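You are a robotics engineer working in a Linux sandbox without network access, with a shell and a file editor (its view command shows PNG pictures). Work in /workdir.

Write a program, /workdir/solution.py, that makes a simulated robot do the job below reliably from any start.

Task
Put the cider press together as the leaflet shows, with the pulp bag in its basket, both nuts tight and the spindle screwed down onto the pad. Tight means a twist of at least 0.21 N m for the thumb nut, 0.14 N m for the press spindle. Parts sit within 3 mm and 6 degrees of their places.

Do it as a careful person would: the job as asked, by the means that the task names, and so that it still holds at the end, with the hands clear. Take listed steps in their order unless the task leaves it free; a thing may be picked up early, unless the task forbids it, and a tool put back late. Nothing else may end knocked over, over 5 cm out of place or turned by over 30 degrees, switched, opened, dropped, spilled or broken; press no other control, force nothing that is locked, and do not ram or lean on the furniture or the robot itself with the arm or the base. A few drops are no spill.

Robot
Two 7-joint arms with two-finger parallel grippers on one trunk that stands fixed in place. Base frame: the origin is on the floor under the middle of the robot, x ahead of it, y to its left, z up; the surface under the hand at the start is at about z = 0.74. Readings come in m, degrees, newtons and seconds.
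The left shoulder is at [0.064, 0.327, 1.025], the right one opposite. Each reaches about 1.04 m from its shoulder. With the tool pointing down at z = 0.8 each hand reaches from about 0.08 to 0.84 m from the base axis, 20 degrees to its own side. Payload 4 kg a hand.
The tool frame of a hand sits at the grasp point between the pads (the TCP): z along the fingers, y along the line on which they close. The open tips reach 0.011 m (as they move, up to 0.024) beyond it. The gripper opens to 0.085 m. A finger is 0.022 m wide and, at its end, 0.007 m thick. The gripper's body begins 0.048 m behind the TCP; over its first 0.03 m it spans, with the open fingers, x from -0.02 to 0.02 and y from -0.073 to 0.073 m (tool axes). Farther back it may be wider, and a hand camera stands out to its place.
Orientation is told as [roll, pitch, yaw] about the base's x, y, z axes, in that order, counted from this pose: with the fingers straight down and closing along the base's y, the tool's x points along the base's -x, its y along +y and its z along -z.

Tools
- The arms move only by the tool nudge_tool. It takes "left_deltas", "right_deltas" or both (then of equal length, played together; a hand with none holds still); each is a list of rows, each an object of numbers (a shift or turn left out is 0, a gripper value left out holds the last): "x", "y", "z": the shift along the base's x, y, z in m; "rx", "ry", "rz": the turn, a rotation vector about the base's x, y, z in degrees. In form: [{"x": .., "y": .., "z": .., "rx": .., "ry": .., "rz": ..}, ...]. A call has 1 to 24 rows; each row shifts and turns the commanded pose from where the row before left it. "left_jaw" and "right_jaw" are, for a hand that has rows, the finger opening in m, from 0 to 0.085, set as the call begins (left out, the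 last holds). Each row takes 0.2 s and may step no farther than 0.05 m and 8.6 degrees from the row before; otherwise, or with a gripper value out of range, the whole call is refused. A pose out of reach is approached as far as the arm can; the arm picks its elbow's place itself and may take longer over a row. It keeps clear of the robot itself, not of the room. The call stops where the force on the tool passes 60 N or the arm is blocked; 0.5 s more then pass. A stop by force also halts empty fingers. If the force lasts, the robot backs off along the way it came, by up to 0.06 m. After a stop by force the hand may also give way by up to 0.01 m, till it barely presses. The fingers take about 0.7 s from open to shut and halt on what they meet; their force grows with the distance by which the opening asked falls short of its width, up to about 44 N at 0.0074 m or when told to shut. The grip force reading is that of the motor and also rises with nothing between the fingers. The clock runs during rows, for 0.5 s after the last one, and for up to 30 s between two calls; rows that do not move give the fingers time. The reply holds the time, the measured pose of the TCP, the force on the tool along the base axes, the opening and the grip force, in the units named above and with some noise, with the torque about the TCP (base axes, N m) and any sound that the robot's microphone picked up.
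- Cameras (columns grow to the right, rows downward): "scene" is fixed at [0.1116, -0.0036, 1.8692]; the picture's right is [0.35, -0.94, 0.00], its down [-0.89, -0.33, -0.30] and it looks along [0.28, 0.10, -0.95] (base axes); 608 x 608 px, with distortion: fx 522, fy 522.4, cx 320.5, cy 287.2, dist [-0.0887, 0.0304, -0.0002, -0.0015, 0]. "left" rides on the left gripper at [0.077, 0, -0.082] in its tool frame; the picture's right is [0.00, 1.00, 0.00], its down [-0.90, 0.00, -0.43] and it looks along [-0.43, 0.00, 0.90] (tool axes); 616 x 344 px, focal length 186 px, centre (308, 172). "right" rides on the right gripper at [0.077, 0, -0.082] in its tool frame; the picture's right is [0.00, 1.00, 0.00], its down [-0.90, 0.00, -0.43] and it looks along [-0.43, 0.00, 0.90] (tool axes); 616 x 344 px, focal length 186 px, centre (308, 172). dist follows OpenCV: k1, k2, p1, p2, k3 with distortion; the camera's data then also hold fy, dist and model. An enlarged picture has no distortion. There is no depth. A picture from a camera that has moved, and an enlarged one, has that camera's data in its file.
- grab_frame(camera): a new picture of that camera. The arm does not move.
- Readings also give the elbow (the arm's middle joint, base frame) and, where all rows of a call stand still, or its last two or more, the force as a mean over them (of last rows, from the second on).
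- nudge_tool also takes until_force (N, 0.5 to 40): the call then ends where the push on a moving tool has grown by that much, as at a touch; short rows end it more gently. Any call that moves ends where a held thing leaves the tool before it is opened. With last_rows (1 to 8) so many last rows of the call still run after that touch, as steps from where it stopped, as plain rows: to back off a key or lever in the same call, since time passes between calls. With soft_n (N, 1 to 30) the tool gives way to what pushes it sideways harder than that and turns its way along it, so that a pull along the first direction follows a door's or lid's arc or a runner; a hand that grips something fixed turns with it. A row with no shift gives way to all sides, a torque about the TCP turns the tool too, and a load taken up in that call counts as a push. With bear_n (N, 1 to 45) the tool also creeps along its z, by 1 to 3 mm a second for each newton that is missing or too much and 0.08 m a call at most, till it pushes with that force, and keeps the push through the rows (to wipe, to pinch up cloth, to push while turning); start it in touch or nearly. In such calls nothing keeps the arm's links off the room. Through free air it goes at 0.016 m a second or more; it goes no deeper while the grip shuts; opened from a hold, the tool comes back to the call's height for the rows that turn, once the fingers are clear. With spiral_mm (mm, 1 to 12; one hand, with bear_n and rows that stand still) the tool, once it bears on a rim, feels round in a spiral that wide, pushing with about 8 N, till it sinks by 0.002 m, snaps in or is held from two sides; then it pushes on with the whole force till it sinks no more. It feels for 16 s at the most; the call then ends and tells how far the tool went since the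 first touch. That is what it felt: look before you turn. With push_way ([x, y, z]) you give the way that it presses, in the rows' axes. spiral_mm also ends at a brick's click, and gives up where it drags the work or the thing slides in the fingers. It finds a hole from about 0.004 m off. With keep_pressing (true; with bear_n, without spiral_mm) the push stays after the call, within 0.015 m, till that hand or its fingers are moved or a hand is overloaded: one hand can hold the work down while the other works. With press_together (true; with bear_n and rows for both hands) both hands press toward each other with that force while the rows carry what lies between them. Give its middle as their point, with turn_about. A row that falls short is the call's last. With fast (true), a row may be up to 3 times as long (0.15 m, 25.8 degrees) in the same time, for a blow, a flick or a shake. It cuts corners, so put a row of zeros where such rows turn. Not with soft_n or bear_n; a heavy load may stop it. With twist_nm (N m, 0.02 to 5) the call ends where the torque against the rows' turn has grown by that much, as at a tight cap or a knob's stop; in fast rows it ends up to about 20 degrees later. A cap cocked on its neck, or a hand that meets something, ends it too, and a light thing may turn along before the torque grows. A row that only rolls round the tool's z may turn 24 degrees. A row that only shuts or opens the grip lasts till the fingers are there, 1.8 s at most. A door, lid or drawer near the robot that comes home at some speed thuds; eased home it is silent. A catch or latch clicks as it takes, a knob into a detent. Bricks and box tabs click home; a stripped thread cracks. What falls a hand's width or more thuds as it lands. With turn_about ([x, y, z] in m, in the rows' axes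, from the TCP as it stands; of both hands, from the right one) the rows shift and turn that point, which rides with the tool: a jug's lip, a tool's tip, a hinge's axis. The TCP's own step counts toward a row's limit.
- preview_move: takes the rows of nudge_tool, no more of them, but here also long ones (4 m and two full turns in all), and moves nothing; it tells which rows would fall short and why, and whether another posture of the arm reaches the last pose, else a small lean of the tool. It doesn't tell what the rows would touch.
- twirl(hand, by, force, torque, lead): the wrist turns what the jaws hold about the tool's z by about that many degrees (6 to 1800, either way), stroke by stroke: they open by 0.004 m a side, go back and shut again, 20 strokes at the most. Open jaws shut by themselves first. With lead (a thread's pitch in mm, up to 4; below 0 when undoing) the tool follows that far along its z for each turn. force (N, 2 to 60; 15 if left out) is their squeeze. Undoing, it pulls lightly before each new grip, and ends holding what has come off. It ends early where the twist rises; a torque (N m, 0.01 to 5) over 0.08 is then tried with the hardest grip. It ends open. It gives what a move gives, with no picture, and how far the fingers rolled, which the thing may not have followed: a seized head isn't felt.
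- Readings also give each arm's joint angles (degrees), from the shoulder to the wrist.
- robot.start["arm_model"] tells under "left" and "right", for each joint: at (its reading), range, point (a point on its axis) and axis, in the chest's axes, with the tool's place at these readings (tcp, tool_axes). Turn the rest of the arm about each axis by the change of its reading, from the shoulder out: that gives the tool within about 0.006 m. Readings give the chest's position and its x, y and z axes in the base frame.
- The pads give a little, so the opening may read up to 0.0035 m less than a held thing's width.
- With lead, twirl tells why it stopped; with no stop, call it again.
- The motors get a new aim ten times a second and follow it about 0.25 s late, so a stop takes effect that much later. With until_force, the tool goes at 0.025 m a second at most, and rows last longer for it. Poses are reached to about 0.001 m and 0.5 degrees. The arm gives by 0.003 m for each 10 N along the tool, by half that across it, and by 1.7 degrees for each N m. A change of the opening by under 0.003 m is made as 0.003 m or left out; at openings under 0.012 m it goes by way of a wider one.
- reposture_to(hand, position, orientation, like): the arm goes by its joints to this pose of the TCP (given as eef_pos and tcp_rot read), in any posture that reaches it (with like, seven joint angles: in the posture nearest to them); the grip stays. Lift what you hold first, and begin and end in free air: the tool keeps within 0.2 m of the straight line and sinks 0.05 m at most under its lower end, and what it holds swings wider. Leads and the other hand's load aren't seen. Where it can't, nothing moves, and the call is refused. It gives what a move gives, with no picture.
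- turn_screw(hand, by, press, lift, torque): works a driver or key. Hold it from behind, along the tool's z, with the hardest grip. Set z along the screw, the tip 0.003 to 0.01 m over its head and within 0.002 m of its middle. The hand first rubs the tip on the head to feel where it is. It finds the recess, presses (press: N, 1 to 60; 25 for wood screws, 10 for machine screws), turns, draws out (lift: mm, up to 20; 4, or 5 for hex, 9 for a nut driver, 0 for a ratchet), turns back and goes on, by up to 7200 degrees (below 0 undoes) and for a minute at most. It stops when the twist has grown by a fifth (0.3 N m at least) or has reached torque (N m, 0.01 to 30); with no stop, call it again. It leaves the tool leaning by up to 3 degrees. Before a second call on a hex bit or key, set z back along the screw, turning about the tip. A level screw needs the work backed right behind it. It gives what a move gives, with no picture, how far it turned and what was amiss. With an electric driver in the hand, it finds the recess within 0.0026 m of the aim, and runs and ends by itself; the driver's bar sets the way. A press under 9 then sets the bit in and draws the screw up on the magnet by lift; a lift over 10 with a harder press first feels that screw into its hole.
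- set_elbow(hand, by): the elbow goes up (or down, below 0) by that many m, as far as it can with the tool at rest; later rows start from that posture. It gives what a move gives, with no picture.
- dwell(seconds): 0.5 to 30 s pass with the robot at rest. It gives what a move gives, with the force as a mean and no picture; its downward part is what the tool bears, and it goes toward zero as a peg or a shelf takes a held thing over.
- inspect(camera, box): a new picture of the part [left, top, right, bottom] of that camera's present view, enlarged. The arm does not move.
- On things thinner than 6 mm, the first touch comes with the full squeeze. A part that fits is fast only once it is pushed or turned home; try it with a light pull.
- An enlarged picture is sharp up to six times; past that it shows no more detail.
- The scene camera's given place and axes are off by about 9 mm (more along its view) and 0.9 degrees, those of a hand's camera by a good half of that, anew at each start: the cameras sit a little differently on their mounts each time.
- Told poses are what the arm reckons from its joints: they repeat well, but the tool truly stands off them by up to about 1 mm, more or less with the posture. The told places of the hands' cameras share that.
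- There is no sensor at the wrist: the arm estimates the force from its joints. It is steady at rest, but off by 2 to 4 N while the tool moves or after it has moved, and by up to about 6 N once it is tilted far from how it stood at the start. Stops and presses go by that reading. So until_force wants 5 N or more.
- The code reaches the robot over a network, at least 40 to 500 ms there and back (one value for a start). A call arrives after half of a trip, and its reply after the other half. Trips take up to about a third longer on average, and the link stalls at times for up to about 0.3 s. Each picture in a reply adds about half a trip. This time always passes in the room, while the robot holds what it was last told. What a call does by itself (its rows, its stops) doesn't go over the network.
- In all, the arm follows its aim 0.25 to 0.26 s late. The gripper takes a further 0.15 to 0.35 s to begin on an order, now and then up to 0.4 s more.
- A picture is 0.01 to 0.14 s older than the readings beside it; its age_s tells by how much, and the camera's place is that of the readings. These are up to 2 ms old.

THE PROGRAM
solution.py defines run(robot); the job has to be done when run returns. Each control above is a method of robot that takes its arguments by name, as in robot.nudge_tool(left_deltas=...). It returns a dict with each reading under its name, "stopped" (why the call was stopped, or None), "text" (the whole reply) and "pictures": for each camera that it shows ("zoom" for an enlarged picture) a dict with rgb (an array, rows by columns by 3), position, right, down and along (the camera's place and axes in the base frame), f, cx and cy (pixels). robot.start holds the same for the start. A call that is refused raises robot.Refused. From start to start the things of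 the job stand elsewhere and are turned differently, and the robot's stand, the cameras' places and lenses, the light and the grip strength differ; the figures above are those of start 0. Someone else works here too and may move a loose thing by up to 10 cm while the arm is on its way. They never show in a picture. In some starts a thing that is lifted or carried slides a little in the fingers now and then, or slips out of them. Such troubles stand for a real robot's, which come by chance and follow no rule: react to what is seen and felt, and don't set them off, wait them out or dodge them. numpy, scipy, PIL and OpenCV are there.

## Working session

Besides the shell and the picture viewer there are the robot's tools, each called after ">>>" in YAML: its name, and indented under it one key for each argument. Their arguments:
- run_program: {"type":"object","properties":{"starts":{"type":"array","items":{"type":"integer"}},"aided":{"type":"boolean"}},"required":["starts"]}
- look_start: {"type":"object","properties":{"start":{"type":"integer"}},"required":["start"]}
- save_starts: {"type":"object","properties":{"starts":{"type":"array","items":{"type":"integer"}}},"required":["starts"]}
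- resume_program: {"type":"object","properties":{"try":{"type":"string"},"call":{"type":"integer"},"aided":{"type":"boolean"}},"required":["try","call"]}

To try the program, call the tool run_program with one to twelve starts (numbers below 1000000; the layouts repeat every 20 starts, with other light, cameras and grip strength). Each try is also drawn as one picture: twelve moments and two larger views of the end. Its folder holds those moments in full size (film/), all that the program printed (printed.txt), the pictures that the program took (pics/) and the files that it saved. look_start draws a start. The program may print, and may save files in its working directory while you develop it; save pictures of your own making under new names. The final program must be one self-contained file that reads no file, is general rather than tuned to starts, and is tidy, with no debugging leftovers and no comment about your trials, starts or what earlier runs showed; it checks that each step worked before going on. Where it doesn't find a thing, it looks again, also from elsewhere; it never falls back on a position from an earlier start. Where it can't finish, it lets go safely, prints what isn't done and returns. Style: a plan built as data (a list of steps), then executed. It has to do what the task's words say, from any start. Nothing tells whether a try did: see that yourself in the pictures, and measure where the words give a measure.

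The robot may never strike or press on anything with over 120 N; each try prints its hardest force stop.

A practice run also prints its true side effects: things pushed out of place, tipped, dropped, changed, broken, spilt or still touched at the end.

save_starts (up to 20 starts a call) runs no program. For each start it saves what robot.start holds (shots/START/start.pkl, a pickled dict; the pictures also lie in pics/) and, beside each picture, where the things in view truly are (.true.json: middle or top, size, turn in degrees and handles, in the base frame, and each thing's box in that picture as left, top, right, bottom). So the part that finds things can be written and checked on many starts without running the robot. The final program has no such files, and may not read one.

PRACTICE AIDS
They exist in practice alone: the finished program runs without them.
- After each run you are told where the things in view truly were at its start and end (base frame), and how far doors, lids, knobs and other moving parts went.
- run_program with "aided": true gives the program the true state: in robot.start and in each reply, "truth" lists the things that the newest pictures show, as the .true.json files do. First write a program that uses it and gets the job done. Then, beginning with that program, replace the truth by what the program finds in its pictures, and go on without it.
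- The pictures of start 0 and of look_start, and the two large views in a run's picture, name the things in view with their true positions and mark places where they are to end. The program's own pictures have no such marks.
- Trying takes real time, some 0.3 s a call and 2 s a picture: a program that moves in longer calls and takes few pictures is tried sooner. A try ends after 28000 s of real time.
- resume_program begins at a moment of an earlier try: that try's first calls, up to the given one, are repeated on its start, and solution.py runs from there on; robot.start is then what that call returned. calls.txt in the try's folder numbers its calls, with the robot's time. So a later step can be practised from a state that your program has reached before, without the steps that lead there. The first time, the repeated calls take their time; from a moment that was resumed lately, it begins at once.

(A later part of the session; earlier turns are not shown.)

View /workdir/tmp/a.png

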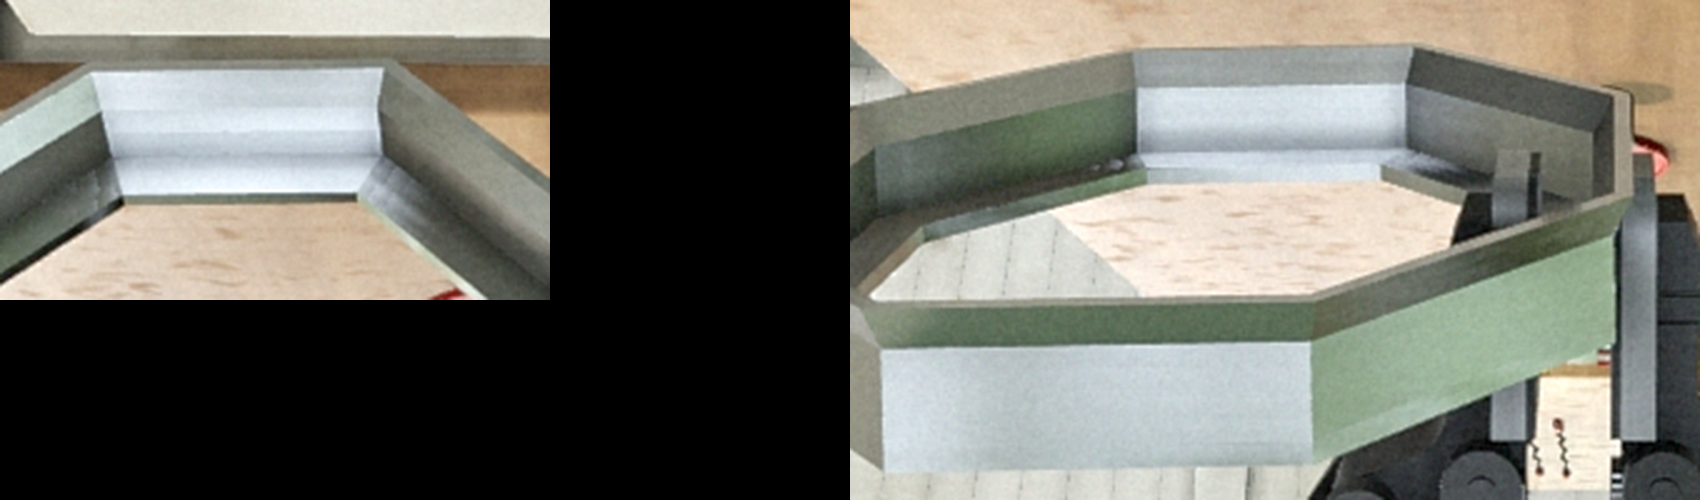

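>>> run_program:
  starts: [1,2,3,4,5,6,7,8,9,10]
  aided: true

```text
start 1: the program ran to its end; ended at 59 s after 28 calls; force stops 0; side effects: none; picture: runs/008_start1/film.png
truly, at the start (base frame, m): press base middle [0.401, 0.096, 0.831], turned -90.0 degrees; pocket ring middle [0.238, 0.376, 0.752], turned 77.0 degrees; stave middle [0.42, 0.524, 0.792], turned -96.0 degrees; stave middle [0.413, 0.459, 0.792], turned -96.0 degrees; stave middle [0.406, 0.393, 0.792], turned -96.0 degrees; stave middle [0.398, 0.328, 0.792], turned -96.0 degrees; stave middle [0.465, 0.519, 0.792], turned -96.0 degrees; stave middle [0.458, 0.454, 0.792], turned -96.0 degrees; stave middle [0.45, 0.388, 0.792], turned -96.0 degrees; stave middle [0.443, 0.323, 0.792], turned -96.0 degrees; top hoop middle [0.326, -0.152, 0.75], turned -107.0 degrees; pulp bag middle [0.277, 0.621, 0.784], turned 48.0 degrees; pressing plate middle [0.299, -0.322, 0.755], turned -28.0 degrees; pressure pad middle [0.582, 0.214, 0.748], turned 46.0 degrees; cross beam middle [0.509, -0.253, 0.748], turned -97.0 degrees; thumb nut middle [0.542, 0.093, 0.747], turned 148.0 degrees
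truly, at the end (base frame, m): press base middle [0.401, 0.096, 0.831], turned -90.0 degrees; pocket ring middle [0.238, 0.376, 0.752], turned 77.0 degrees; stave middle [0.42, 0.524, 0.792], turned -96.0 degrees; stave middle [0.413, 0.459, 0.792], turned -96.0 degrees; stave middle [0.406, 0.393, 0.792], turned -96.0 degrees; stave middle [0.398, 0.328, 0.792], turned -96.0 degrees; stave middle [0.465, 0.519, 0.792], turned -96.0 degrees; stave middle [0.458, 0.454, 0.792], turned -96.0 degrees; stave middle [0.45, 0.388, 0.792], turned -96.0 degrees; stave middle [0.443, 0.323, 0.792], turned -96.0 degrees; top hoop middle [0.326, -0.152, 0.75], turned -107.0 degrees; pulp bag middle [0.277, 0.621, 0.784], turned 48.0 degrees; pressing plate middle [0.299, -0.322, 0.755], turned -28.0 degrees; pressure pad middle [0.582, 0.214, 0.748], turned 46.0 degrees; cross beam middle [0.509, -0.253, 0.748], turned -97.0 degrees; thumb nut middle [0.542, 0.093, 0.747], turned 148.0 degrees

start 2: the program ran to its end; ended at 54 s after 30 calls; force stops 0; side effects: none; picture: runs/008_start2/film.png
truly, at the start (base frame, m): press base middle [0.468, -0.018, 0.831], turned -10.0 degrees; pocket ring middle [0.371, 0.243, 0.752], turned -95.0 degrees; stave middle [0.579, 0.439, 0.792], turned -110.0 degrees; stave middle [0.556, 0.377, 0.792], turned -110.0 degrees; stave middle [0.534, 0.315, 0.792], turned -110.0 degrees; stave middle [0.512, 0.253, 0.792], turned -110.0 degrees; stave middle [0.621, 0.424, 0.792], turned -110.0 degrees; stave middle [0.599, 0.362, 0.792], turned -110.0 degrees; stave middle [0.577, 0.3, 0.792], turned -110.0 degrees; stave middle [0.554, 0.238, 0.792], turned -110.0 degrees; top hoop middle [0.412, -0.245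, 0.75], turned -93.0 degrees; pulp bag middle [0.396, 0.433, 0.784], turned -26.0 degrees; pressing plate middle [0.363, -0.474, 0.755], turned -65.0 degrees; pressure pad middle [0.678, -0.006, 0.748], turned -82.0 degrees; cross beam middle [0.554, -0.414, 0.748], turned 101.0 degrees; thumb nut middle [0.773, -0.32, 0.747], turned 170.0 degrees
truly, at the end (base frame, m): press base middle [0.468, -0.018, 0.831], turned -10.0 degrees; pocket ring middle [0.371, 0.243, 0.752], turned -95.0 degrees; stave middle [0.579, 0.439, 0.792], turned -110.0 degrees; stave middle [0.556, 0.377, 0.792], turned -110.0 degrees; stave middle [0.534, 0.315, 0.792], turned -110.0 degrees; stave middle [0.512, 0.253, 0.792], turned -110.0 degrees; stave middle [0.621, 0.424, 0.792], turned -110.0 degrees; stave middle [0.599, 0.362, 0.792], turned -110.0 degrees; stave middle [0.577, 0.3, 0.792], turned -110.0 degrees; stave middle [0.554, 0.238, 0.792], turned -110.0 degrees; top hoop middle [0.412, -0.245, 0.75], turned -93.0 degrees; pulp bag middle [0.396, 0.433, 0.784], turned -26.0 degrees; pressing plate middle [0.363, -0.474, 0.755], turned -65.0 degrees; pressure pad middle [0.678, -0.006, 0.748], turned -82.0 degrees; cross beam middle [0.554, -0.414, 0.748], turned 101.0 degrees; thumb nut middle [0.773, -0.32, 0.747], turned 170.0 degrees

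start 3: the program ran to its end; ended at 54 s after 30 calls; force stops 0; side effects: none; picture: runs/008_start3/film.png
truly, at the start (base frame, m): press base middle [0.389, 0.109, 0.831], turned -171.0 degrees; pocket ring middle [0.295, 0.325, 0.752], turned -100.0 degrees; stave middle [0.474, 0.563, 0.792], turned -98.0 degrees; stave middle [0.465, 0.498, 0.792], turned -98.0 degrees; stave middle [0.456, 0.432, 0.792], turned -98.0 degrees; stave middle [0.447, 0.367, 0.792], turned -98.0 degrees; stave middle [0.519, 0.557, 0.792], turned -98.0 degrees; stave middle [0.509, 0.492, 0.792], turned -98.0 degrees; stave middle [0.5, 0.426, 0.792], turned -98.0 degrees; stave middle [0.491, 0.361, 0.792], turned -98.0 degrees; top hoop middle [0.338, -0.134, 0.75], turned -169.0 degrees; pulp bag middle [0.334, 0.503, 0.784], turned 76.0 degrees; pressing plate middle [0.405, -0.36, 0.755], turned 90.0 degrees; pressure pad middle [0.491, -0.1, 0.748], turned -90.0 degrees; cross beam middle [0.571, -0.188, 0.748], turned 82.0 degrees; thumb nut middle [0.624, 0.016, 0.747], turned 57.0 degrees
truly, at the end (base frame, m): press base middle [0.389, 0.109, 0.831], turned -171.0 degrees; pocket ring middle [0.295, 0.325, 0.752], turned -100.0 degrees; stave middle [0.474, 0.563, 0.792], turned -98.0 degrees; stave middle [0.465, 0.498, 0.792], turned -98.0 degrees; stave middle [0.456, 0.432, 0.792], turned -98.0 degrees; stave middle [0.447, 0.367, 0.792], turned -98.0 degrees; stave middle [0.519, 0.557, 0.792], turned -98.0 degrees; stave middle [0.509, 0.492, 0.792], turned -98.0 degrees; stave middle [0.5, 0.426, 0.792], turned -98.0 degrees; stave middle [0.491, 0.361, 0.792], turned -98.0 degrees; top hoop middle [0.338, -0.134, 0.75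], turned -169.0 degrees; pulp bag middle [0.334, 0.503, 0.784], turned 76.0 degrees; pressing plate middle [0.405, -0.36, 0.755], turned 90.0 degrees; pressure pad middle [0.491, -0.1, 0.748], turned -90.0 degrees; cross beam middle [0.571, -0.188, 0.748], turned 82.0 degrees; thumb nut middle [0.624, 0.016, 0.747], turned 57.0 degrees

start 4: the program ran to its end; ended at 55 s after 32 calls; force stops 0; side effects: none; picture: runs/008_start4/film.png
truly, at the start (base frame, m): press base middle [0.397, -0.035, 0.831], turned 179.0 degrees; pocket ring middle [0.341, 0.22, 0.752], turned -82.0 degrees; stave middle [0.475, 0.375, 0.792], turned -91.0 degrees; stave middle [0.474, 0.309, 0.792], turned -91.0 degrees; stave middle [0.474, 0.243, 0.792], turned -91.0 degrees; stave middle [0.473, 0.177, 0.792], turned -91.0 degrees; stave middle [0.52, 0.375, 0.792], turned -91.0 degrees; stave middle [0.519, 0.309, 0.792], turned -91.0 degrees; stave middle [0.519, 0.243, 0.792], turned -91.0 degrees; stave middle [0.518, 0.177, 0.792], turned -91.0 degrees; top hoop middle [0.388, -0.29, 0.75], turned 79.0 degrees; pulp bag middle [0.333, 0.401, 0.784], turned -51.0 degrees; pressing plate middle [0.338, -0.518, 0.755], turned -56.0 degrees; pressure pad middle [0.639, -0.162, 0.748], turned 69.0 degrees; cross beam middle [0.529, -0.312, 0.748], turned -81.0 degrees; thumb nut middle [0.62, -0.306, 0.747], turned -24.0 degrees
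truly, at the end (base frame, m): press base middle [0.397, -0.035, 0.831], turned 179.0 degrees; pocket ring middle [0.341, 0.22, 0.752], turned -82.0 degrees; stave middle [0.475, 0.375, 0.792], turned -91.0 degrees; stave middle [0.474, 0.309, 0.792], turned -91.0 degrees; stave middle [0.474, 0.243, 0.792], turned -91.0 degrees; stave middle [0.473, 0.177, 0.792], turned -91.0 degrees; stave middle [0.52, 0.375, 0.792], turned -91.0 degrees; stave middle [0.519, 0.309, 0.792], turned -91.0 degrees; stave middle [0.519, 0.243, 0.792], turned -91.0 degrees; stave middle [0.518, 0.177, 0.792], turned -91.0 degrees; top hoop middle [0.388, -0.29, 0.75], turned 79.0 degrees; pulp bag middle [0.333, 0.401, 0.784], turned -51.0 degrees; pressing plate middle [0.338, -0.518, 0.755], turned -56.0 degrees; pressure pad middle [0.639, -0.162, 0.748], turned 69.0 degrees; cross beam middle [0.529, -0.312, 0.748], turned -81.0 degrees; thumb nut middle [0.62, -0.306, 0.747], turned -24.0 degrees

start 5: the program ran to its end; ended at 57 s after 32 calls; force stops 0; side effects: none; picture: runs/008_start5/film.png
truly, at the start (base frame, m): press base middle [0.427, 0.003, 0.831], turned 177.0 degrees; pocket ring middle [0.299, 0.27, 0.752], turned 80.0 degrees; stave middle [0.433, 0.439, 0.792], turned -94.0 degrees; stave middle [0.429, 0.373, 0.792], turned -94.0 degrees; stave middle [0.424, 0.307, 0.792], turned -94.0 degrees; stave middle [0.42, 0.242, 0.792], turned -94.0 degrees; stave middle [0.478, 0.436, 0.792], turned -94.0 degrees; stave middle [0.474, 0.37, 0.792], turned -94.0 degrees; stave middle [0.469, 0.304, 0.792], turned -94.0 degrees; stave middle [0.465, 0.239, 0.792], turned -94.0 degrees; top hoop middle [0.327, -0.25, 0.75],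 turned -85.0 degrees; pulp bag middle [0.317, 0.452, 0.784], turned -118.0 degrees; pressing plate middle [0.388, -0.429, 0.755], turned -29.0 degrees; pressure pad middle [0.506, -0.228, 0.748], turned -180.0 degrees; cross beam middle [0.591, -0.306, 0.748], turned -176.0 degrees; thumb nut middle [0.632, -0.391, 0.747], turned -143.0 degrees
truly, at the end (base frame, m): press base middle [0.427, 0.003, 0.831], turned 177.0 degrees; pocket ring middle [0.299, 0.27, 0.752], turned 80.0 degrees; stave middle [0.433, 0.439, 0.792], turned -94.0 degrees; stave middle [0.429, 0.373, 0.792], turned -94.0 degrees; stave middle [0.424, 0.307, 0.792], turned -94.0 degrees; stave middle [0.42, 0.242, 0.792], turned -94.0 degrees; stave middle [0.478, 0.436, 0.792], turned -94.0 degrees; stave middle [0.474, 0.37, 0.792], turned -94.0 degrees; stave middle [0.469, 0.304, 0.792], turned -94.0 degrees; stave middle [0.465, 0.239, 0.792], turned -94.0 degrees; top hoop middle [0.327, -0.25, 0.75], turned -85.0 degrees; pulp bag middle [0.317, 0.452, 0.784], turned -118.0 degrees; pressing plate middle [0.388, -0.429, 0.755], turned -29.0 degrees; pressure pad middle [0.506, -0.228, 0.748], turned -180.0 degrees; cross beam middle [0.591, -0.306, 0.748], turned -176.0 degrees; thumb nut middle [0.632, -0.391, 0.747], turned -143.0 degrees

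start 6: the program ran to its end; ended at 44 s after 26 calls; force stops 0; side effects: none; picture: runs/008_start6/film.png
truly, at the start (base frame, m): press base middle [0.489, -0.04, 0.831], turned -94.0 degrees; pocket ring middle [0.369, 0.233, 0.752], turned 116.0 degrees; stave middle [0.505, 0.36, 0.792], turned -86.0 degrees; stave middle [0.51, 0.294, 0.792], turned -86.0 degrees; stave middle [0.514, 0.228, 0.792], turned -86.0 degrees; stave middle [0.518, 0.162, 0.792], turned -86.0 degrees; stave middle [0.55, 0.363, 0.792], turned -86.0 degrees; stave middle [0.554, 0.297, 0.792], turned -86.0 degrees; stave middle [0.559, 0.231, 0.792], turned -86.0 degrees; stave middle [0.563, 0.165, 0.792], turned -86.0 degrees; top hoop middle [0.442, -0.285, 0.75], turned -91.0 degrees; pulp bag middle [0.304, 0.393, 0.784], turned 90.0 degrees; pressing plate middle [0.384, -0.503, 0.755], turned 169.0 degrees; pressure pad middle [0.29, -0.063, 0.748], turned -162.0 degrees; cross beam middle [0.565, -0.335, 0.748], turned -88.0 degrees; thumb nut middle [0.7, -0.368, 0.747], turned -29.0 degrees
truly, at the end (base frame, m): press base middle [0.489, -0.04, 0.831], turned -94.0 degrees; pocket ring middle [0.369, 0.233, 0.752], turned 116.0 degrees; stave middle [0.505, 0.36, 0.792], turned -86.0 degrees; stave middle [0.51, 0.294, 0.792], turned -86.0 degrees; stave middle [0.514, 0.228, 0.792], turned -86.0 degrees; stave middle [0.518, 0.162, 0.792], turned -86.0 degrees; stave middle [0.55, 0.363, 0.792], turned -86.0 degrees; stave middle [0.554, 0.297, 0.792], turned -86.0 degrees; stave middle [0.559, 0.231, 0.792], turned -86.0 degrees; stave middle [0.563, 0.165, 0.792], turned -86.0 degrees; top hoop middle [0.442, -0.285, 0.75],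 turned -91.0 degrees; pulp bag middle [0.304, 0.393, 0.784], turned 90.0 degrees; pressing plate middle [0.384, -0.503, 0.755], turned 169.0 degrees; pressure pad middle [0.29, -0.063, 0.748], turned -162.0 degrees; cross beam middle [0.565, -0.335, 0.748], turned -88.0 degrees; thumb nut middle [0.7, -0.368, 0.747], turned -29.0 degrees

start 7: the program ran to its end; ended at 59 s after 28 calls; force stops 0; side effects: none; picture: runs/008_start7/film.png
truly, at the start (base frame, m): press base middle [0.471, -0.012, 0.831], turned 19.0 degrees; pocket ring middle [0.372, 0.247, 0.752], turned -122.0 degrees; stave middle [0.529, 0.424, 0.792], turned -92.0 degrees; stave middle [0.527, 0.358, 0.792], turned -92.0 degrees; stave middle [0.525, 0.292, 0.792], turned -92.0 degrees; stave middle [0.523, 0.226, 0.792], turned -92.0 degrees; stave middle [0.574, 0.423, 0.792], turned -92.0 degrees; stave middle [0.572, 0.357, 0.792], turned -92.0 degrees; stave middle [0.57, 0.291, 0.792], turned -92.0 degrees; stave middle [0.568, 0.225, 0.792], turned -92.0 degrees; top hoop middle [0.359, -0.309, 0.75], turned 1.0 degrees; pulp bag middle [0.407, 0.46, 0.784], turned -45.0 degrees; pressing plate middle [0.321, -0.473, 0.755], turned 18.0 degrees; pressure pad middle [0.473, -0.345, 0.748], turned 175.0 degrees; cross beam middle [0.627, -0.332, 0.748], turned 44.0 degrees; thumb nut middle [0.44, -0.504, 0.747], turned -144.0 degrees
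truly, at the end (base frame, m): press base middle [0.471, -0.012, 0.831], turned 19.0 degrees; pocket ring middle [0.372, 0.247, 0.752], turned -122.0 degrees; stave middle [0.529, 0.424, 0.792], turned -92.0 degrees; stave middle [0.527, 0.358, 0.792], turned -92.0 degrees; stave middle [0.525, 0.292, 0.792], turned -92.0 degrees; stave middle [0.523, 0.226, 0.792], turned -92.0 degrees; stave middle [0.574, 0.423, 0.792], turned -92.0 degrees; stave middle [0.572, 0.357, 0.792], turned -92.0 degrees; stave middle [0.57, 0.291, 0.792], turned -92.0 degrees; stave middle [0.568, 0.225, 0.792], turned -92.0 degrees; top hoop middle [0.359, -0.309, 0.75], turned 1.0 degrees; pulp bag middle [0.407, 0.46, 0.784], turned -45.0 degrees; pressing plate middle [0.321, -0.473, 0.755], turned 18.0 degrees; pressure pad middle [0.473, -0.345, 0.748], turned 175.0 degrees; cross beam middle [0.627, -0.332, 0.748], turned 44.0 degrees; thumb nut middle [0.44, -0.504, 0.747], turned -144.0 degrees

start 8: the program ran to its end; ended at 53 s after 28 calls; force stops 0; side effects: none; picture: runs/008_start8/film.png
truly, at the start (base frame, m): press base middle [0.479, 0.065, 0.831], turned 15.0 degrees; pocket ring middle [0.428, 0.301, 0.752], turned 13.0 degrees; stave middle [0.619, 0.455, 0.792], turned -86.0 degrees; stave middle [0.624, 0.39, 0.792], turned -86.0 degrees; stave middle [0.628, 0.324, 0.792], turned -86.0 degrees; stave middle [0.633, 0.258, 0.792], turned -86.0 degrees; stave middle [0.664, 0.458, 0.792], turned -86.0 degrees; stave middle [0.668, 0.393, 0.792], turned -86.0 degrees; stave middle [0.673, 0.327, 0.792], turned -86.0 degrees; stave middle [0.677, 0.261, 0.792], turned -86.0 degrees; top hoop middle [0.463, -0.181, 0.75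], turned -168.0 degrees; pulp bag middle [0.421, 0.469, 0.784], turned 135.0 degrees; pressing plate middle [0.442, -0.378, 0.755], turned -173.0 degrees; pressure pad middle [0.556, -0.404, 0.748], turned -140.0 degrees; cross beam middle [0.643, -0.22, 0.748], turned -85.0 degrees; thumb nut middle [0.68, 0.081, 0.747], turned -119.0 degrees
truly, at the end (base frame, m): press base middle [0.479, 0.065, 0.831], turned 15.0 degrees; pocket ring middle [0.428, 0.301, 0.752], turned 13.0 degrees; stave middle [0.619, 0.455, 0.792], turned -86.0 degrees; stave middle [0.624, 0.39, 0.792], turned -86.0 degrees; stave middle [0.628, 0.324, 0.792], turned -86.0 degrees; stave middle [0.633, 0.258, 0.792], turned -86.0 degrees; stave middle [0.664, 0.458, 0.792], turned -86.0 degrees; stave middle [0.668, 0.393, 0.792], turned -86.0 degrees; stave middle [0.673, 0.327, 0.792], turned -86.0 degrees; stave middle [0.677, 0.261, 0.792], turned -86.0 degrees; top hoop middle [0.463, -0.181, 0.75], turned -168.0 degrees; pulp bag middle [0.421, 0.469, 0.784], turned 135.0 degrees; pressing plate middle [0.442, -0.378, 0.755], turned -173.0 degrees; pressure pad middle [0.556, -0.404, 0.748], turned -140.0 degrees; cross beam middle [0.643, -0.22, 0.748], turned -85.0 degrees; thumb nut middle [0.68, 0.081, 0.747], turned -119.0 degrees

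start 9: the program ran to its end; ended at 57 s after 32 calls; force stops 0; side effects: none; picture: runs/008_start9/film.png
truly, at the start (base frame, m): press base middle [0.356, 0.057, 0.831], turned -95.0 degrees; pocket ring middle [0.338, 0.3, 0.752], turned -73.0 degrees; stave middle [0.488, 0.455, 0.792], turned -92.0 degrees; stave middle [0.486, 0.389, 0.792], turned -92.0 degrees; stave middle [0.484, 0.323, 0.792], turned -92.0 degrees; stave middle [0.483, 0.257, 0.792], turned -92.0 degrees; stave middle [0.533, 0.453, 0.792], turned -92.0 degrees; stave middle [0.531, 0.387, 0.792], turned -92.0 degrees; stave middle [0.529, 0.321, 0.792], turned -92.0 degrees; stave middle [0.528, 0.255, 0.792], turned -92.0 degrees; top hoop middle [0.345, -0.195, 0.75], turned -95.0 degrees; pulp bag middle [0.386, 0.484, 0.784], turned 156.0 degrees; pressing plate middle [0.419, -0.454, 0.755], turned -73.0 degrees; pressure pad middle [0.327, -0.325, 0.748], turned -164.0 degrees; cross beam middle [0.594, -0.37, 0.748], turned -63.0 degrees; thumb nut middle [0.492, -0.123, 0.747], turned 78.0 degrees
truly, at the end (base frame, m): press base middle [0.356, 0.057, 0.831], turned -95.0 degrees; pocket ring middle [0.338, 0.3, 0.752], turned -73.0 degrees; stave middle [0.488, 0.455, 0.792], turned -92.0 degrees; stave middle [0.486, 0.389, 0.792], turned -92.0 degrees; stave middle [0.484, 0.323, 0.792], turned -92.0 degrees; stave middle [0.483, 0.257, 0.792], turned -92.0 degrees; stave middle [0.533, 0.453, 0.792], turned -92.0 degrees; stave middle [0.531, 0.387, 0.792], turned -92.0 degrees; stave middle [0.529, 0.321, 0.792], turned -92.0 degrees; stave middle [0.528, 0.255, 0.792], turned -92.0 degrees; top hoop middle [0.345, -0.195, 0.75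], turned -95.0 degrees; pulp bag middle [0.386, 0.484, 0.784], turned 156.0 degrees; pressing plate middle [0.419, -0.454, 0.755], turned -73.0 degrees; pressure pad middle [0.327, -0.325, 0.748], turned -164.0 degrees; cross beam middle [0.594, -0.37, 0.748], turned -63.0 degrees; thumb nut middle [0.492, -0.123, 0.747], turned 78.0 degrees

start 10: the program ran to its end; ended at 63 s after 30 calls; force stops 0; side effects: none; picture: runs/008_start10/film.png
truly, at the start (base frame, m): press base middle [0.433, 0.052, 0.831], turned 161.0 degrees; pocket ring middle [0.367, 0.337, 0.752], turned -97.0 degrees; stave middle [0.488, 0.444, 0.792], turned -89.0 degrees; stave middle [0.489, 0.378, 0.792], turned -89.0 degrees; stave middle [0.49, 0.312, 0.792], turned -89.0 degrees; stave middle [0.491, 0.246, 0.792], turned -89.0 degrees; stave middle [0.533, 0.445, 0.792], turned -89.0 degrees; stave middle [0.534, 0.379, 0.792], turned -89.0 degrees; stave middle [0.535, 0.313, 0.792], turned -89.0 degrees; stave middle [0.536, 0.247, 0.792], turned -89.0 degrees; top hoop middle [0.361, -0.181, 0.75], turned -92.0 degrees; pulp bag middle [0.702, 0.372, 0.784], turned -87.0 degrees; pressing plate middle [0.385, -0.414, 0.755], turned -177.0 degrees; pressure pad middle [0.484, -0.189, 0.748], turned -43.0 degrees; cross beam middle [0.616, -0.248, 0.748], turned -91.0 degrees; thumb nut middle [0.492, -0.272, 0.747], turned 118.0 degrees
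truly, at the end (base frame, m): press base middle [0.433, 0.052, 0.831], turned 161.0 degrees; pocket ring middle [0.367, 0.337, 0.752], turned -97.0 degrees; stave middle [0.488, 0.444, 0.792], turned -89.0 degrees; stave middle [0.489, 0.378, 0.792], turned -89.0 degrees; stave middle [0.49, 0.312, 0.792], turned -89.0 degrees; stave middle [0.491, 0.246, 0.792], turned -89.0 degrees; stave middle [0.533, 0.445, 0.792], turned -89.0 degrees; stave middle [0.534, 0.379, 0.792], turned -89.0 degrees; stave middle [0.535, 0.313, 0.792], turned -89.0 degrees; stave middle [0.536, 0.247, 0.792], turned -89.0 degrees; top hoop middle [0.361, -0.181, 0.75], turned -92.0 degrees; pulp bag middle [0.702, 0.372, 0.784], turned -87.0 degrees; pressing plate middle [0.385, -0.414, 0.755], turned -177.0 degrees; pressure pad middle [0.484, -0.189, 0.748], turned -43.0 degrees; cross beam middle [0.616, -0.248, 0.748], turned -91.0 degrees; thumb nut middle [0.492, -0.272, 0.747], turned 118.0 degrees
```

```bash
cd /workdir && ls -la && wc -l src/*.py
```

```text
total 96
drwxr-xr-x  8 agent agent  4096 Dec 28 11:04 .
drwxr-xr-x 22 root  root   4096 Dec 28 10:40 ..
-rw-r--r--  1 agent agent  1092 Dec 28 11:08 body.py
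-rw-r--r--  1 agent agent  2346 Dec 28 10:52 calib_sift.py
-rw-r--r--  1 agent agent   924 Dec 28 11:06 dev.py
-rw-r--r--  1 agent agent  2763 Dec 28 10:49 explib.py
-rw-r--r--  1 agent agent  3229 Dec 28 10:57 explib2.py
-rw-r--r--  1 agent agent   774 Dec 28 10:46 mont.py
drwxr-xr-x  2 agent agent  4096 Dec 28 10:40 pics
-rwxr-xr-x  1 agent agent    75 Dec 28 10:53 py
drwxr-xr-x 18 agent agent  4096 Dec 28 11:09 runs
drwxr-xr-x 22 agent agent  4096 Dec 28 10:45 shots
-rw-r--r--  1 agent agent   564 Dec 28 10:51 show.py
-rw-r--r--  1 agent agent 27198 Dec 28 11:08 solution.py
drwxr-xr-x  2 agent agent  4096 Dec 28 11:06 src
drwxr-xr-x  3 agent agent  4096 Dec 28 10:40 start0
drwxr-xr-x  2 agent agent  4096 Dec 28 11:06 tmp
  131 src/a_geom.py
  106 src/b_parts.py
  180 src/c_view.py
   69 src/e_arm.py
  486 total
```

```bash
cd /workdir && cat src/a_geom.py src/b_parts.py
```

```text
import functools
import math

import cv2
import numpy as np
from scipy.spatial.transform import Rotation

# ---------------------------------------------------------------- geometry

TABLE = 0.74
UP = np.array([0.0, 0.0, 1.0])
TOOL_DOWN = np.diag([-1.0, 1.0, -1.0])


def turn(vector):
    """Rotation matrix of a rotation vector in degrees."""
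    return Rotation.from_rotvec(np.asarray(vector, float), degrees=True).as_matrix()


def rotvec(matrix):
    return Rotation.from_matrix(matrix).as_rotvec(degrees=True)


def wrap(angle, period=360.0):
    return (angle + period / 2) % period - period / 2


def unit(vector):
    return vector / np.linalg.norm(vector, axis=-1, keepdims=True).clip(1e-12)


def frame(position=(0, 0, 0), rotation=None, yaw=0.0):
    """A pose as a 4 x 4 matrix."""
    pose = np.eye(4)
    pose[:3, :3] = turn([0, 0, yaw]) @ (np.eye(3) if rotation is None else rotation)
    pose[:3, 3] = position
    return pose


def inverse(pose):
    return frame(-pose[:3, :3].T @ pose[:3, 3], pose[:3, :3].T)


def apply(pose, points):
    return np.asarray(points, float) @ pose[:3, :3].T + pose[:3, 3]


def shifted(pose, shift):
    return frame(pose[:3, 3] + shift, pose[:3, :3])


def raised(pose, height):
    return shifted(pose, UP * height)


def at_height(pose, z):
    return raised(pose, z - pose[2, 3])


def yaw_of(pose):
    """Heading of the pose's y axis, counted from the base's y."""
    return math.degrees(math.atan2(-pose[0, 1], pose[1, 1]))


def lean_of(pose):
    """Angle between the pose's z axis and the vertical line."""
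    return math.degrees(math.acos(min(1.0, abs(pose[2, 2]))))


def apart(a, b):
    """Level distance between two poses."""
    return float(np.linalg.norm(a[:2, 3] - b[:2, 3]))


def lathe(profile, sides=32, at=(0, 0), flats=False):
    """Faces of a turned shape; the profile (radius, z in mm) runs anticlockwise."""
    angles = np.arange(sides + 1) * 2 * math.pi / sides
    grow = 1 / math.cos(math.pi / sides) if flats else 1.0
    rings = [np.c_[at[0] + grow * r * np.cos(angles), at[1] + grow * r * np.sin(angles),
                   np.full(sides + 1, z)] / 1000 for r, z in profile]
    return [np.array([a[k], a[k + 1], b[k + 1], b[k]])
            for a, b in zip(rings, rings[1:]) for k in range(sides)]


def rod(radius, low, high, sides=20, at=(0, 0)):
    return lathe([(0, low), (radius, low), (radius, high), (0, high)], sides, at)


def prism(outline, low, high):
    """Faces of an upright prism on a convex anticlockwise outline (mm)."""
    bottom, top = (np.c_[np.array(outline, float), np.full(len(outline), z)] / 1000 for z in (low, high))
    walls = [np.array([bottom[k - 1], bottom[k], top[k], top[k - 1]]) for k in range(len(outline))]
    return walls + [top, bottom[::-1]]


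def box(x, y, z):
    return prism([(x[0], y[0]), (x[1], y[0]), (x[1], y[1]), (x[0], y[1])], *z)


def moved(faces, pose):
    return [apply(pose, face) for face in faces]


class Shape:
    """A mesh: its triangles hide things, its creases and outlines are matched to pictures."""

    def __init__(self, faces, blank=(), lines=()):
        edges, triangles = {}, []
        for face, traced in [(f, True) for f in faces] + [(f, False) for f in blank]:
            normal = np.cross(face - face[0], np.roll(face, -1, 0) - face[0]).sum(0)
            if np.linalg.norm(normal) < 1e-10:
                continue
            triangles += [face[[0, k, k + 1]] for k in range(1, len(face) - 1)]
            keys = [tuple(np.rint(p * 1e5).astype(int)) for p in face]
            for a, b in zip(keys, keys[1:] + keys[:1]):
                if traced and a != b:
                    edges.setdefault((min(a, b), max(a, b)), []).append(unit(normal))
        self.triangles = np.array(triangles)
        ends = [np.array(key) / 1e5 for key in edges] + [np.array(line) for line, _ in lines]
        normals = [(n[0], n[-1]) for n in edges.values()] + [(n, n) for _, n in lines]
        self.ends = np.array(ends).reshape(-1, 2, 3)
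        self.normals = np.array(normals, float).reshape(-1, 2, 3)
        self.crease = (self.normals[:, 0] * self.normals[:, 1]).sum(1) < 0.8
        self.crease |= np.array([len(n) == 1 for n in edges.values()] + [True] * len(lines), bool)
        points = self.triangles.reshape(-1, 3)
        self.low, self.high = points.min(0), points.max(0)

    def corners(self):
        return np.array([[x, y, z] for x in (self.low[0], self.high[0])
                         for y in (self.low[1], self.high[1]) for z in (self.low[2], self.high[2])])

# ---------------------------------------------------------------- the parts (mm, z from the underside)

def loop(points, normal=UP):
    """Lines drawn round a flat outline."""
    points = np.asarray(points, float) / 1000
    return [((points[k - 1], points[k]), normal) for k in range(len(points))]


def circle(radius, z, at=(0, 0), sides=24):
    angles = np.arange(sides) * 2 * math.pi / sides
    return loop(np.c_[at[0] + radius * np.cos(angles), at[1] + radius * np.sin(angles), np.full(sides, z)])


def rectangle(x, y, z):
    return loop([(x[0], y[0], z), (x[1], y[0], z), (x[1], y[1], z), (x[0], y[1], z)])


def base_shape(floor=36, rim=50, boss=42, post=118.3, shoulder=157, arm=29, outer=92, inner=88, flat=43.2):
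    wall = [f for f in lathe([(outer - 3, floor), (outer, rim), (inner, rim), (inner - 4, floor)], 24)]
    wall = [f for f in wall if not (f[:, 1].mean() < 0 and abs(f[:, 0].mean()) < 0.015)]
    faces = lathe([(flat + 1.3, boss - 3), (flat, boss), (0, boss)], 8, flats=True)
    lines = []
    blank = wall + rod(outer - 3, floor - 6, floor, 24) + box((-15, 15), (-114, -85), (floor - 4, rim - 0.5))
    for radius in (outer, inner):
        lines += [line for line in circle(radius, rim) if line[0][0][1] + line[0][1][1] > -0.172]
    for side in (-1, 1):
        at = (side * post, 0)
        faces += lathe([(7, arm), (7, shoulder), (4, shoulder), (4, 181), (3, 182), (0, 182)], 16, at)
        blank += box(sorted((side * 85, side * 134)), (-15, 15), (arm - 8, arm))
        corners = [(side * 96, -15, arm), (side * 134, -15, arm), (side * 134, 15, arm), (side * 96, 15, arm)]
        lines += loop(corners)[1:] + loop([(side * 14.5, -92, rim), (side * 14.5, -114, rim)])[1:]
    return Shape(faces, blank, lines)


def ring_shape():
    lines = []
    for k in range(8):
        place = frame(yaw=22.5 + 45 * k)
        lines += [(apply(place, line), n) for line, n in rectangle((48, 60), (-18, 18), 24)]
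    return Shape(lathe([(45.5, 0), (62.5, 0), (62.5, 24), (45.5, 24), (45.5, 0)], 8, flats=True), lines=lines)


def hoop_shape(lip=49.6, outer=62.5, top=21, under=18, skirt=65.5, waist=6):
    seen = lathe([(skirt, 0), (outer, waist), (outer, top), (lip, top), (lip, under)], 8, flats=True)
    return Shape(seen, lathe([(lip, under), (59.5, under), (59.5, waist), (skirt, 0)], 8, flats=True))


def stave_shape(bevel=0.7, run=1.5):
    body = [(16.5 - bevel, 4.5 - bevel, 0), (16.5, 4.5, run), (16.5, 4.5, 92 - run), (16.5 - bevel, 4.5 - bevel, 92)]
    rings = [np.array([(-x, -y, z), (x, -y, z), (x, y, z), (-x, y, z)]) / 1000 for x, y, z in body]
    walls = [np.array([a[k - 1], a[k], b[k], b[k - 1]]) for a, b in zip(rings, rings[1:]) for k in range(4)]
    return Shape(walls + [rings[-1], rings[0][::-1]])


def bag_shape(body=40.3, shoulder=60, neck=7, top=63, crown=10.8):
    return Shape(lathe([(body - 3, 0), (body, 8), (body, shoulder - 6), (body - 7, shoulder + 3)], 24)
                 + lathe([(neck, top + 8), (crown, 88), (0, 88)], 16),
                 lathe([(body - 7, shoulder + 3), (neck, top), (neck, top + 8)], 24))


def beam_shape(waist=30, end=12, hole=118.3, bush=13, bore=6.3):
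    half = [(waist, -17), (134, -end), (134, end), (waist, 17)]
    lines = circle(bush, 16) + circle(bore, 16) + circle(4.7, 16, (hole, 0)) + circle(4.7, 16, (-hole, 0))
    return Shape(prism(half + [(-x, -y) for x, y in half], 0, 16), lines=lines)


def spindle_shape(shaft=5.8, neck=64, top=85, head=12.3, bar=75, thick=4, half=40):
    across = frame([0, 0, bar / 1000], turn([0, 90, 0]))
    return Shape(lathe([(0, 0), (shaft - 1, 0), (shaft, 1), (shaft, neck), (head, neck), (head, top - 1),
                        (head - 1, top), (0, top)], 20) + moved(rod(thick, -half, half, 14), across))


def rack_shape(top=27, half=135.5, near=-47, far=92, hole=72):
    return Shape(box((-half, half), (near, far), (0, top)), lines=rectangle((-6.6, 6.6), (hole - 6.6, hole + 6.6), top))


def pad_shape(under=7, spigot=16):
    return Shape(lathe([(0, 0), (spigot, 0), (spigot, under), (22, under), (22, 15), (21, 16), (0, 16)]), lines=circle(8, 16))


def plate_shape():
    return Shape(lathe([(17, 0), (44, 0), (46, 2), (46, 12), (25, 12), (25, 30), (17, 30), (17, 0)]))


def nut_shape():
    return Shape(lathe([(4, 0), (14.3, 0), (14.3, 14), (4, 14), (4, 0)], 24))


def reach_of_tips(opening):
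    """How far the finger tips stand beyond the TCP at this opening."""
    return float(np.interp(opening, [0, 0.02, 0.04, 0.06, 0.085], [0.024, 0.0238, 0.0222, 0.0188, 0.011]))


@functools.lru_cache(None)
def fingers(opening):
    """The gripper in its own frame, a little larger than it is."""
    gap, tip = 500 * opening, 1000 * reach_of_tips(opening)
    faces = box((-22, 22), (-40, 40), (-120, -48))
    for side in (-1, 1):
        for x, y, z in (((-12, 12), (gap - 0.7, gap + 8.5), (tip - 39, tip + 1)),
                        ((-9, 9), (gap + 6, gap + 16), (tip - 45, tip - 4)),
                        ((-21, 21), (gap, gap + 22), (tip - 60, tip - 36)),
                        ((-21, 21), (gap, 75), (-80, tip - 52))):
            faces += box(x, sorted((side * y[0], side * y[1])), z)
    return Shape([], faces)
```

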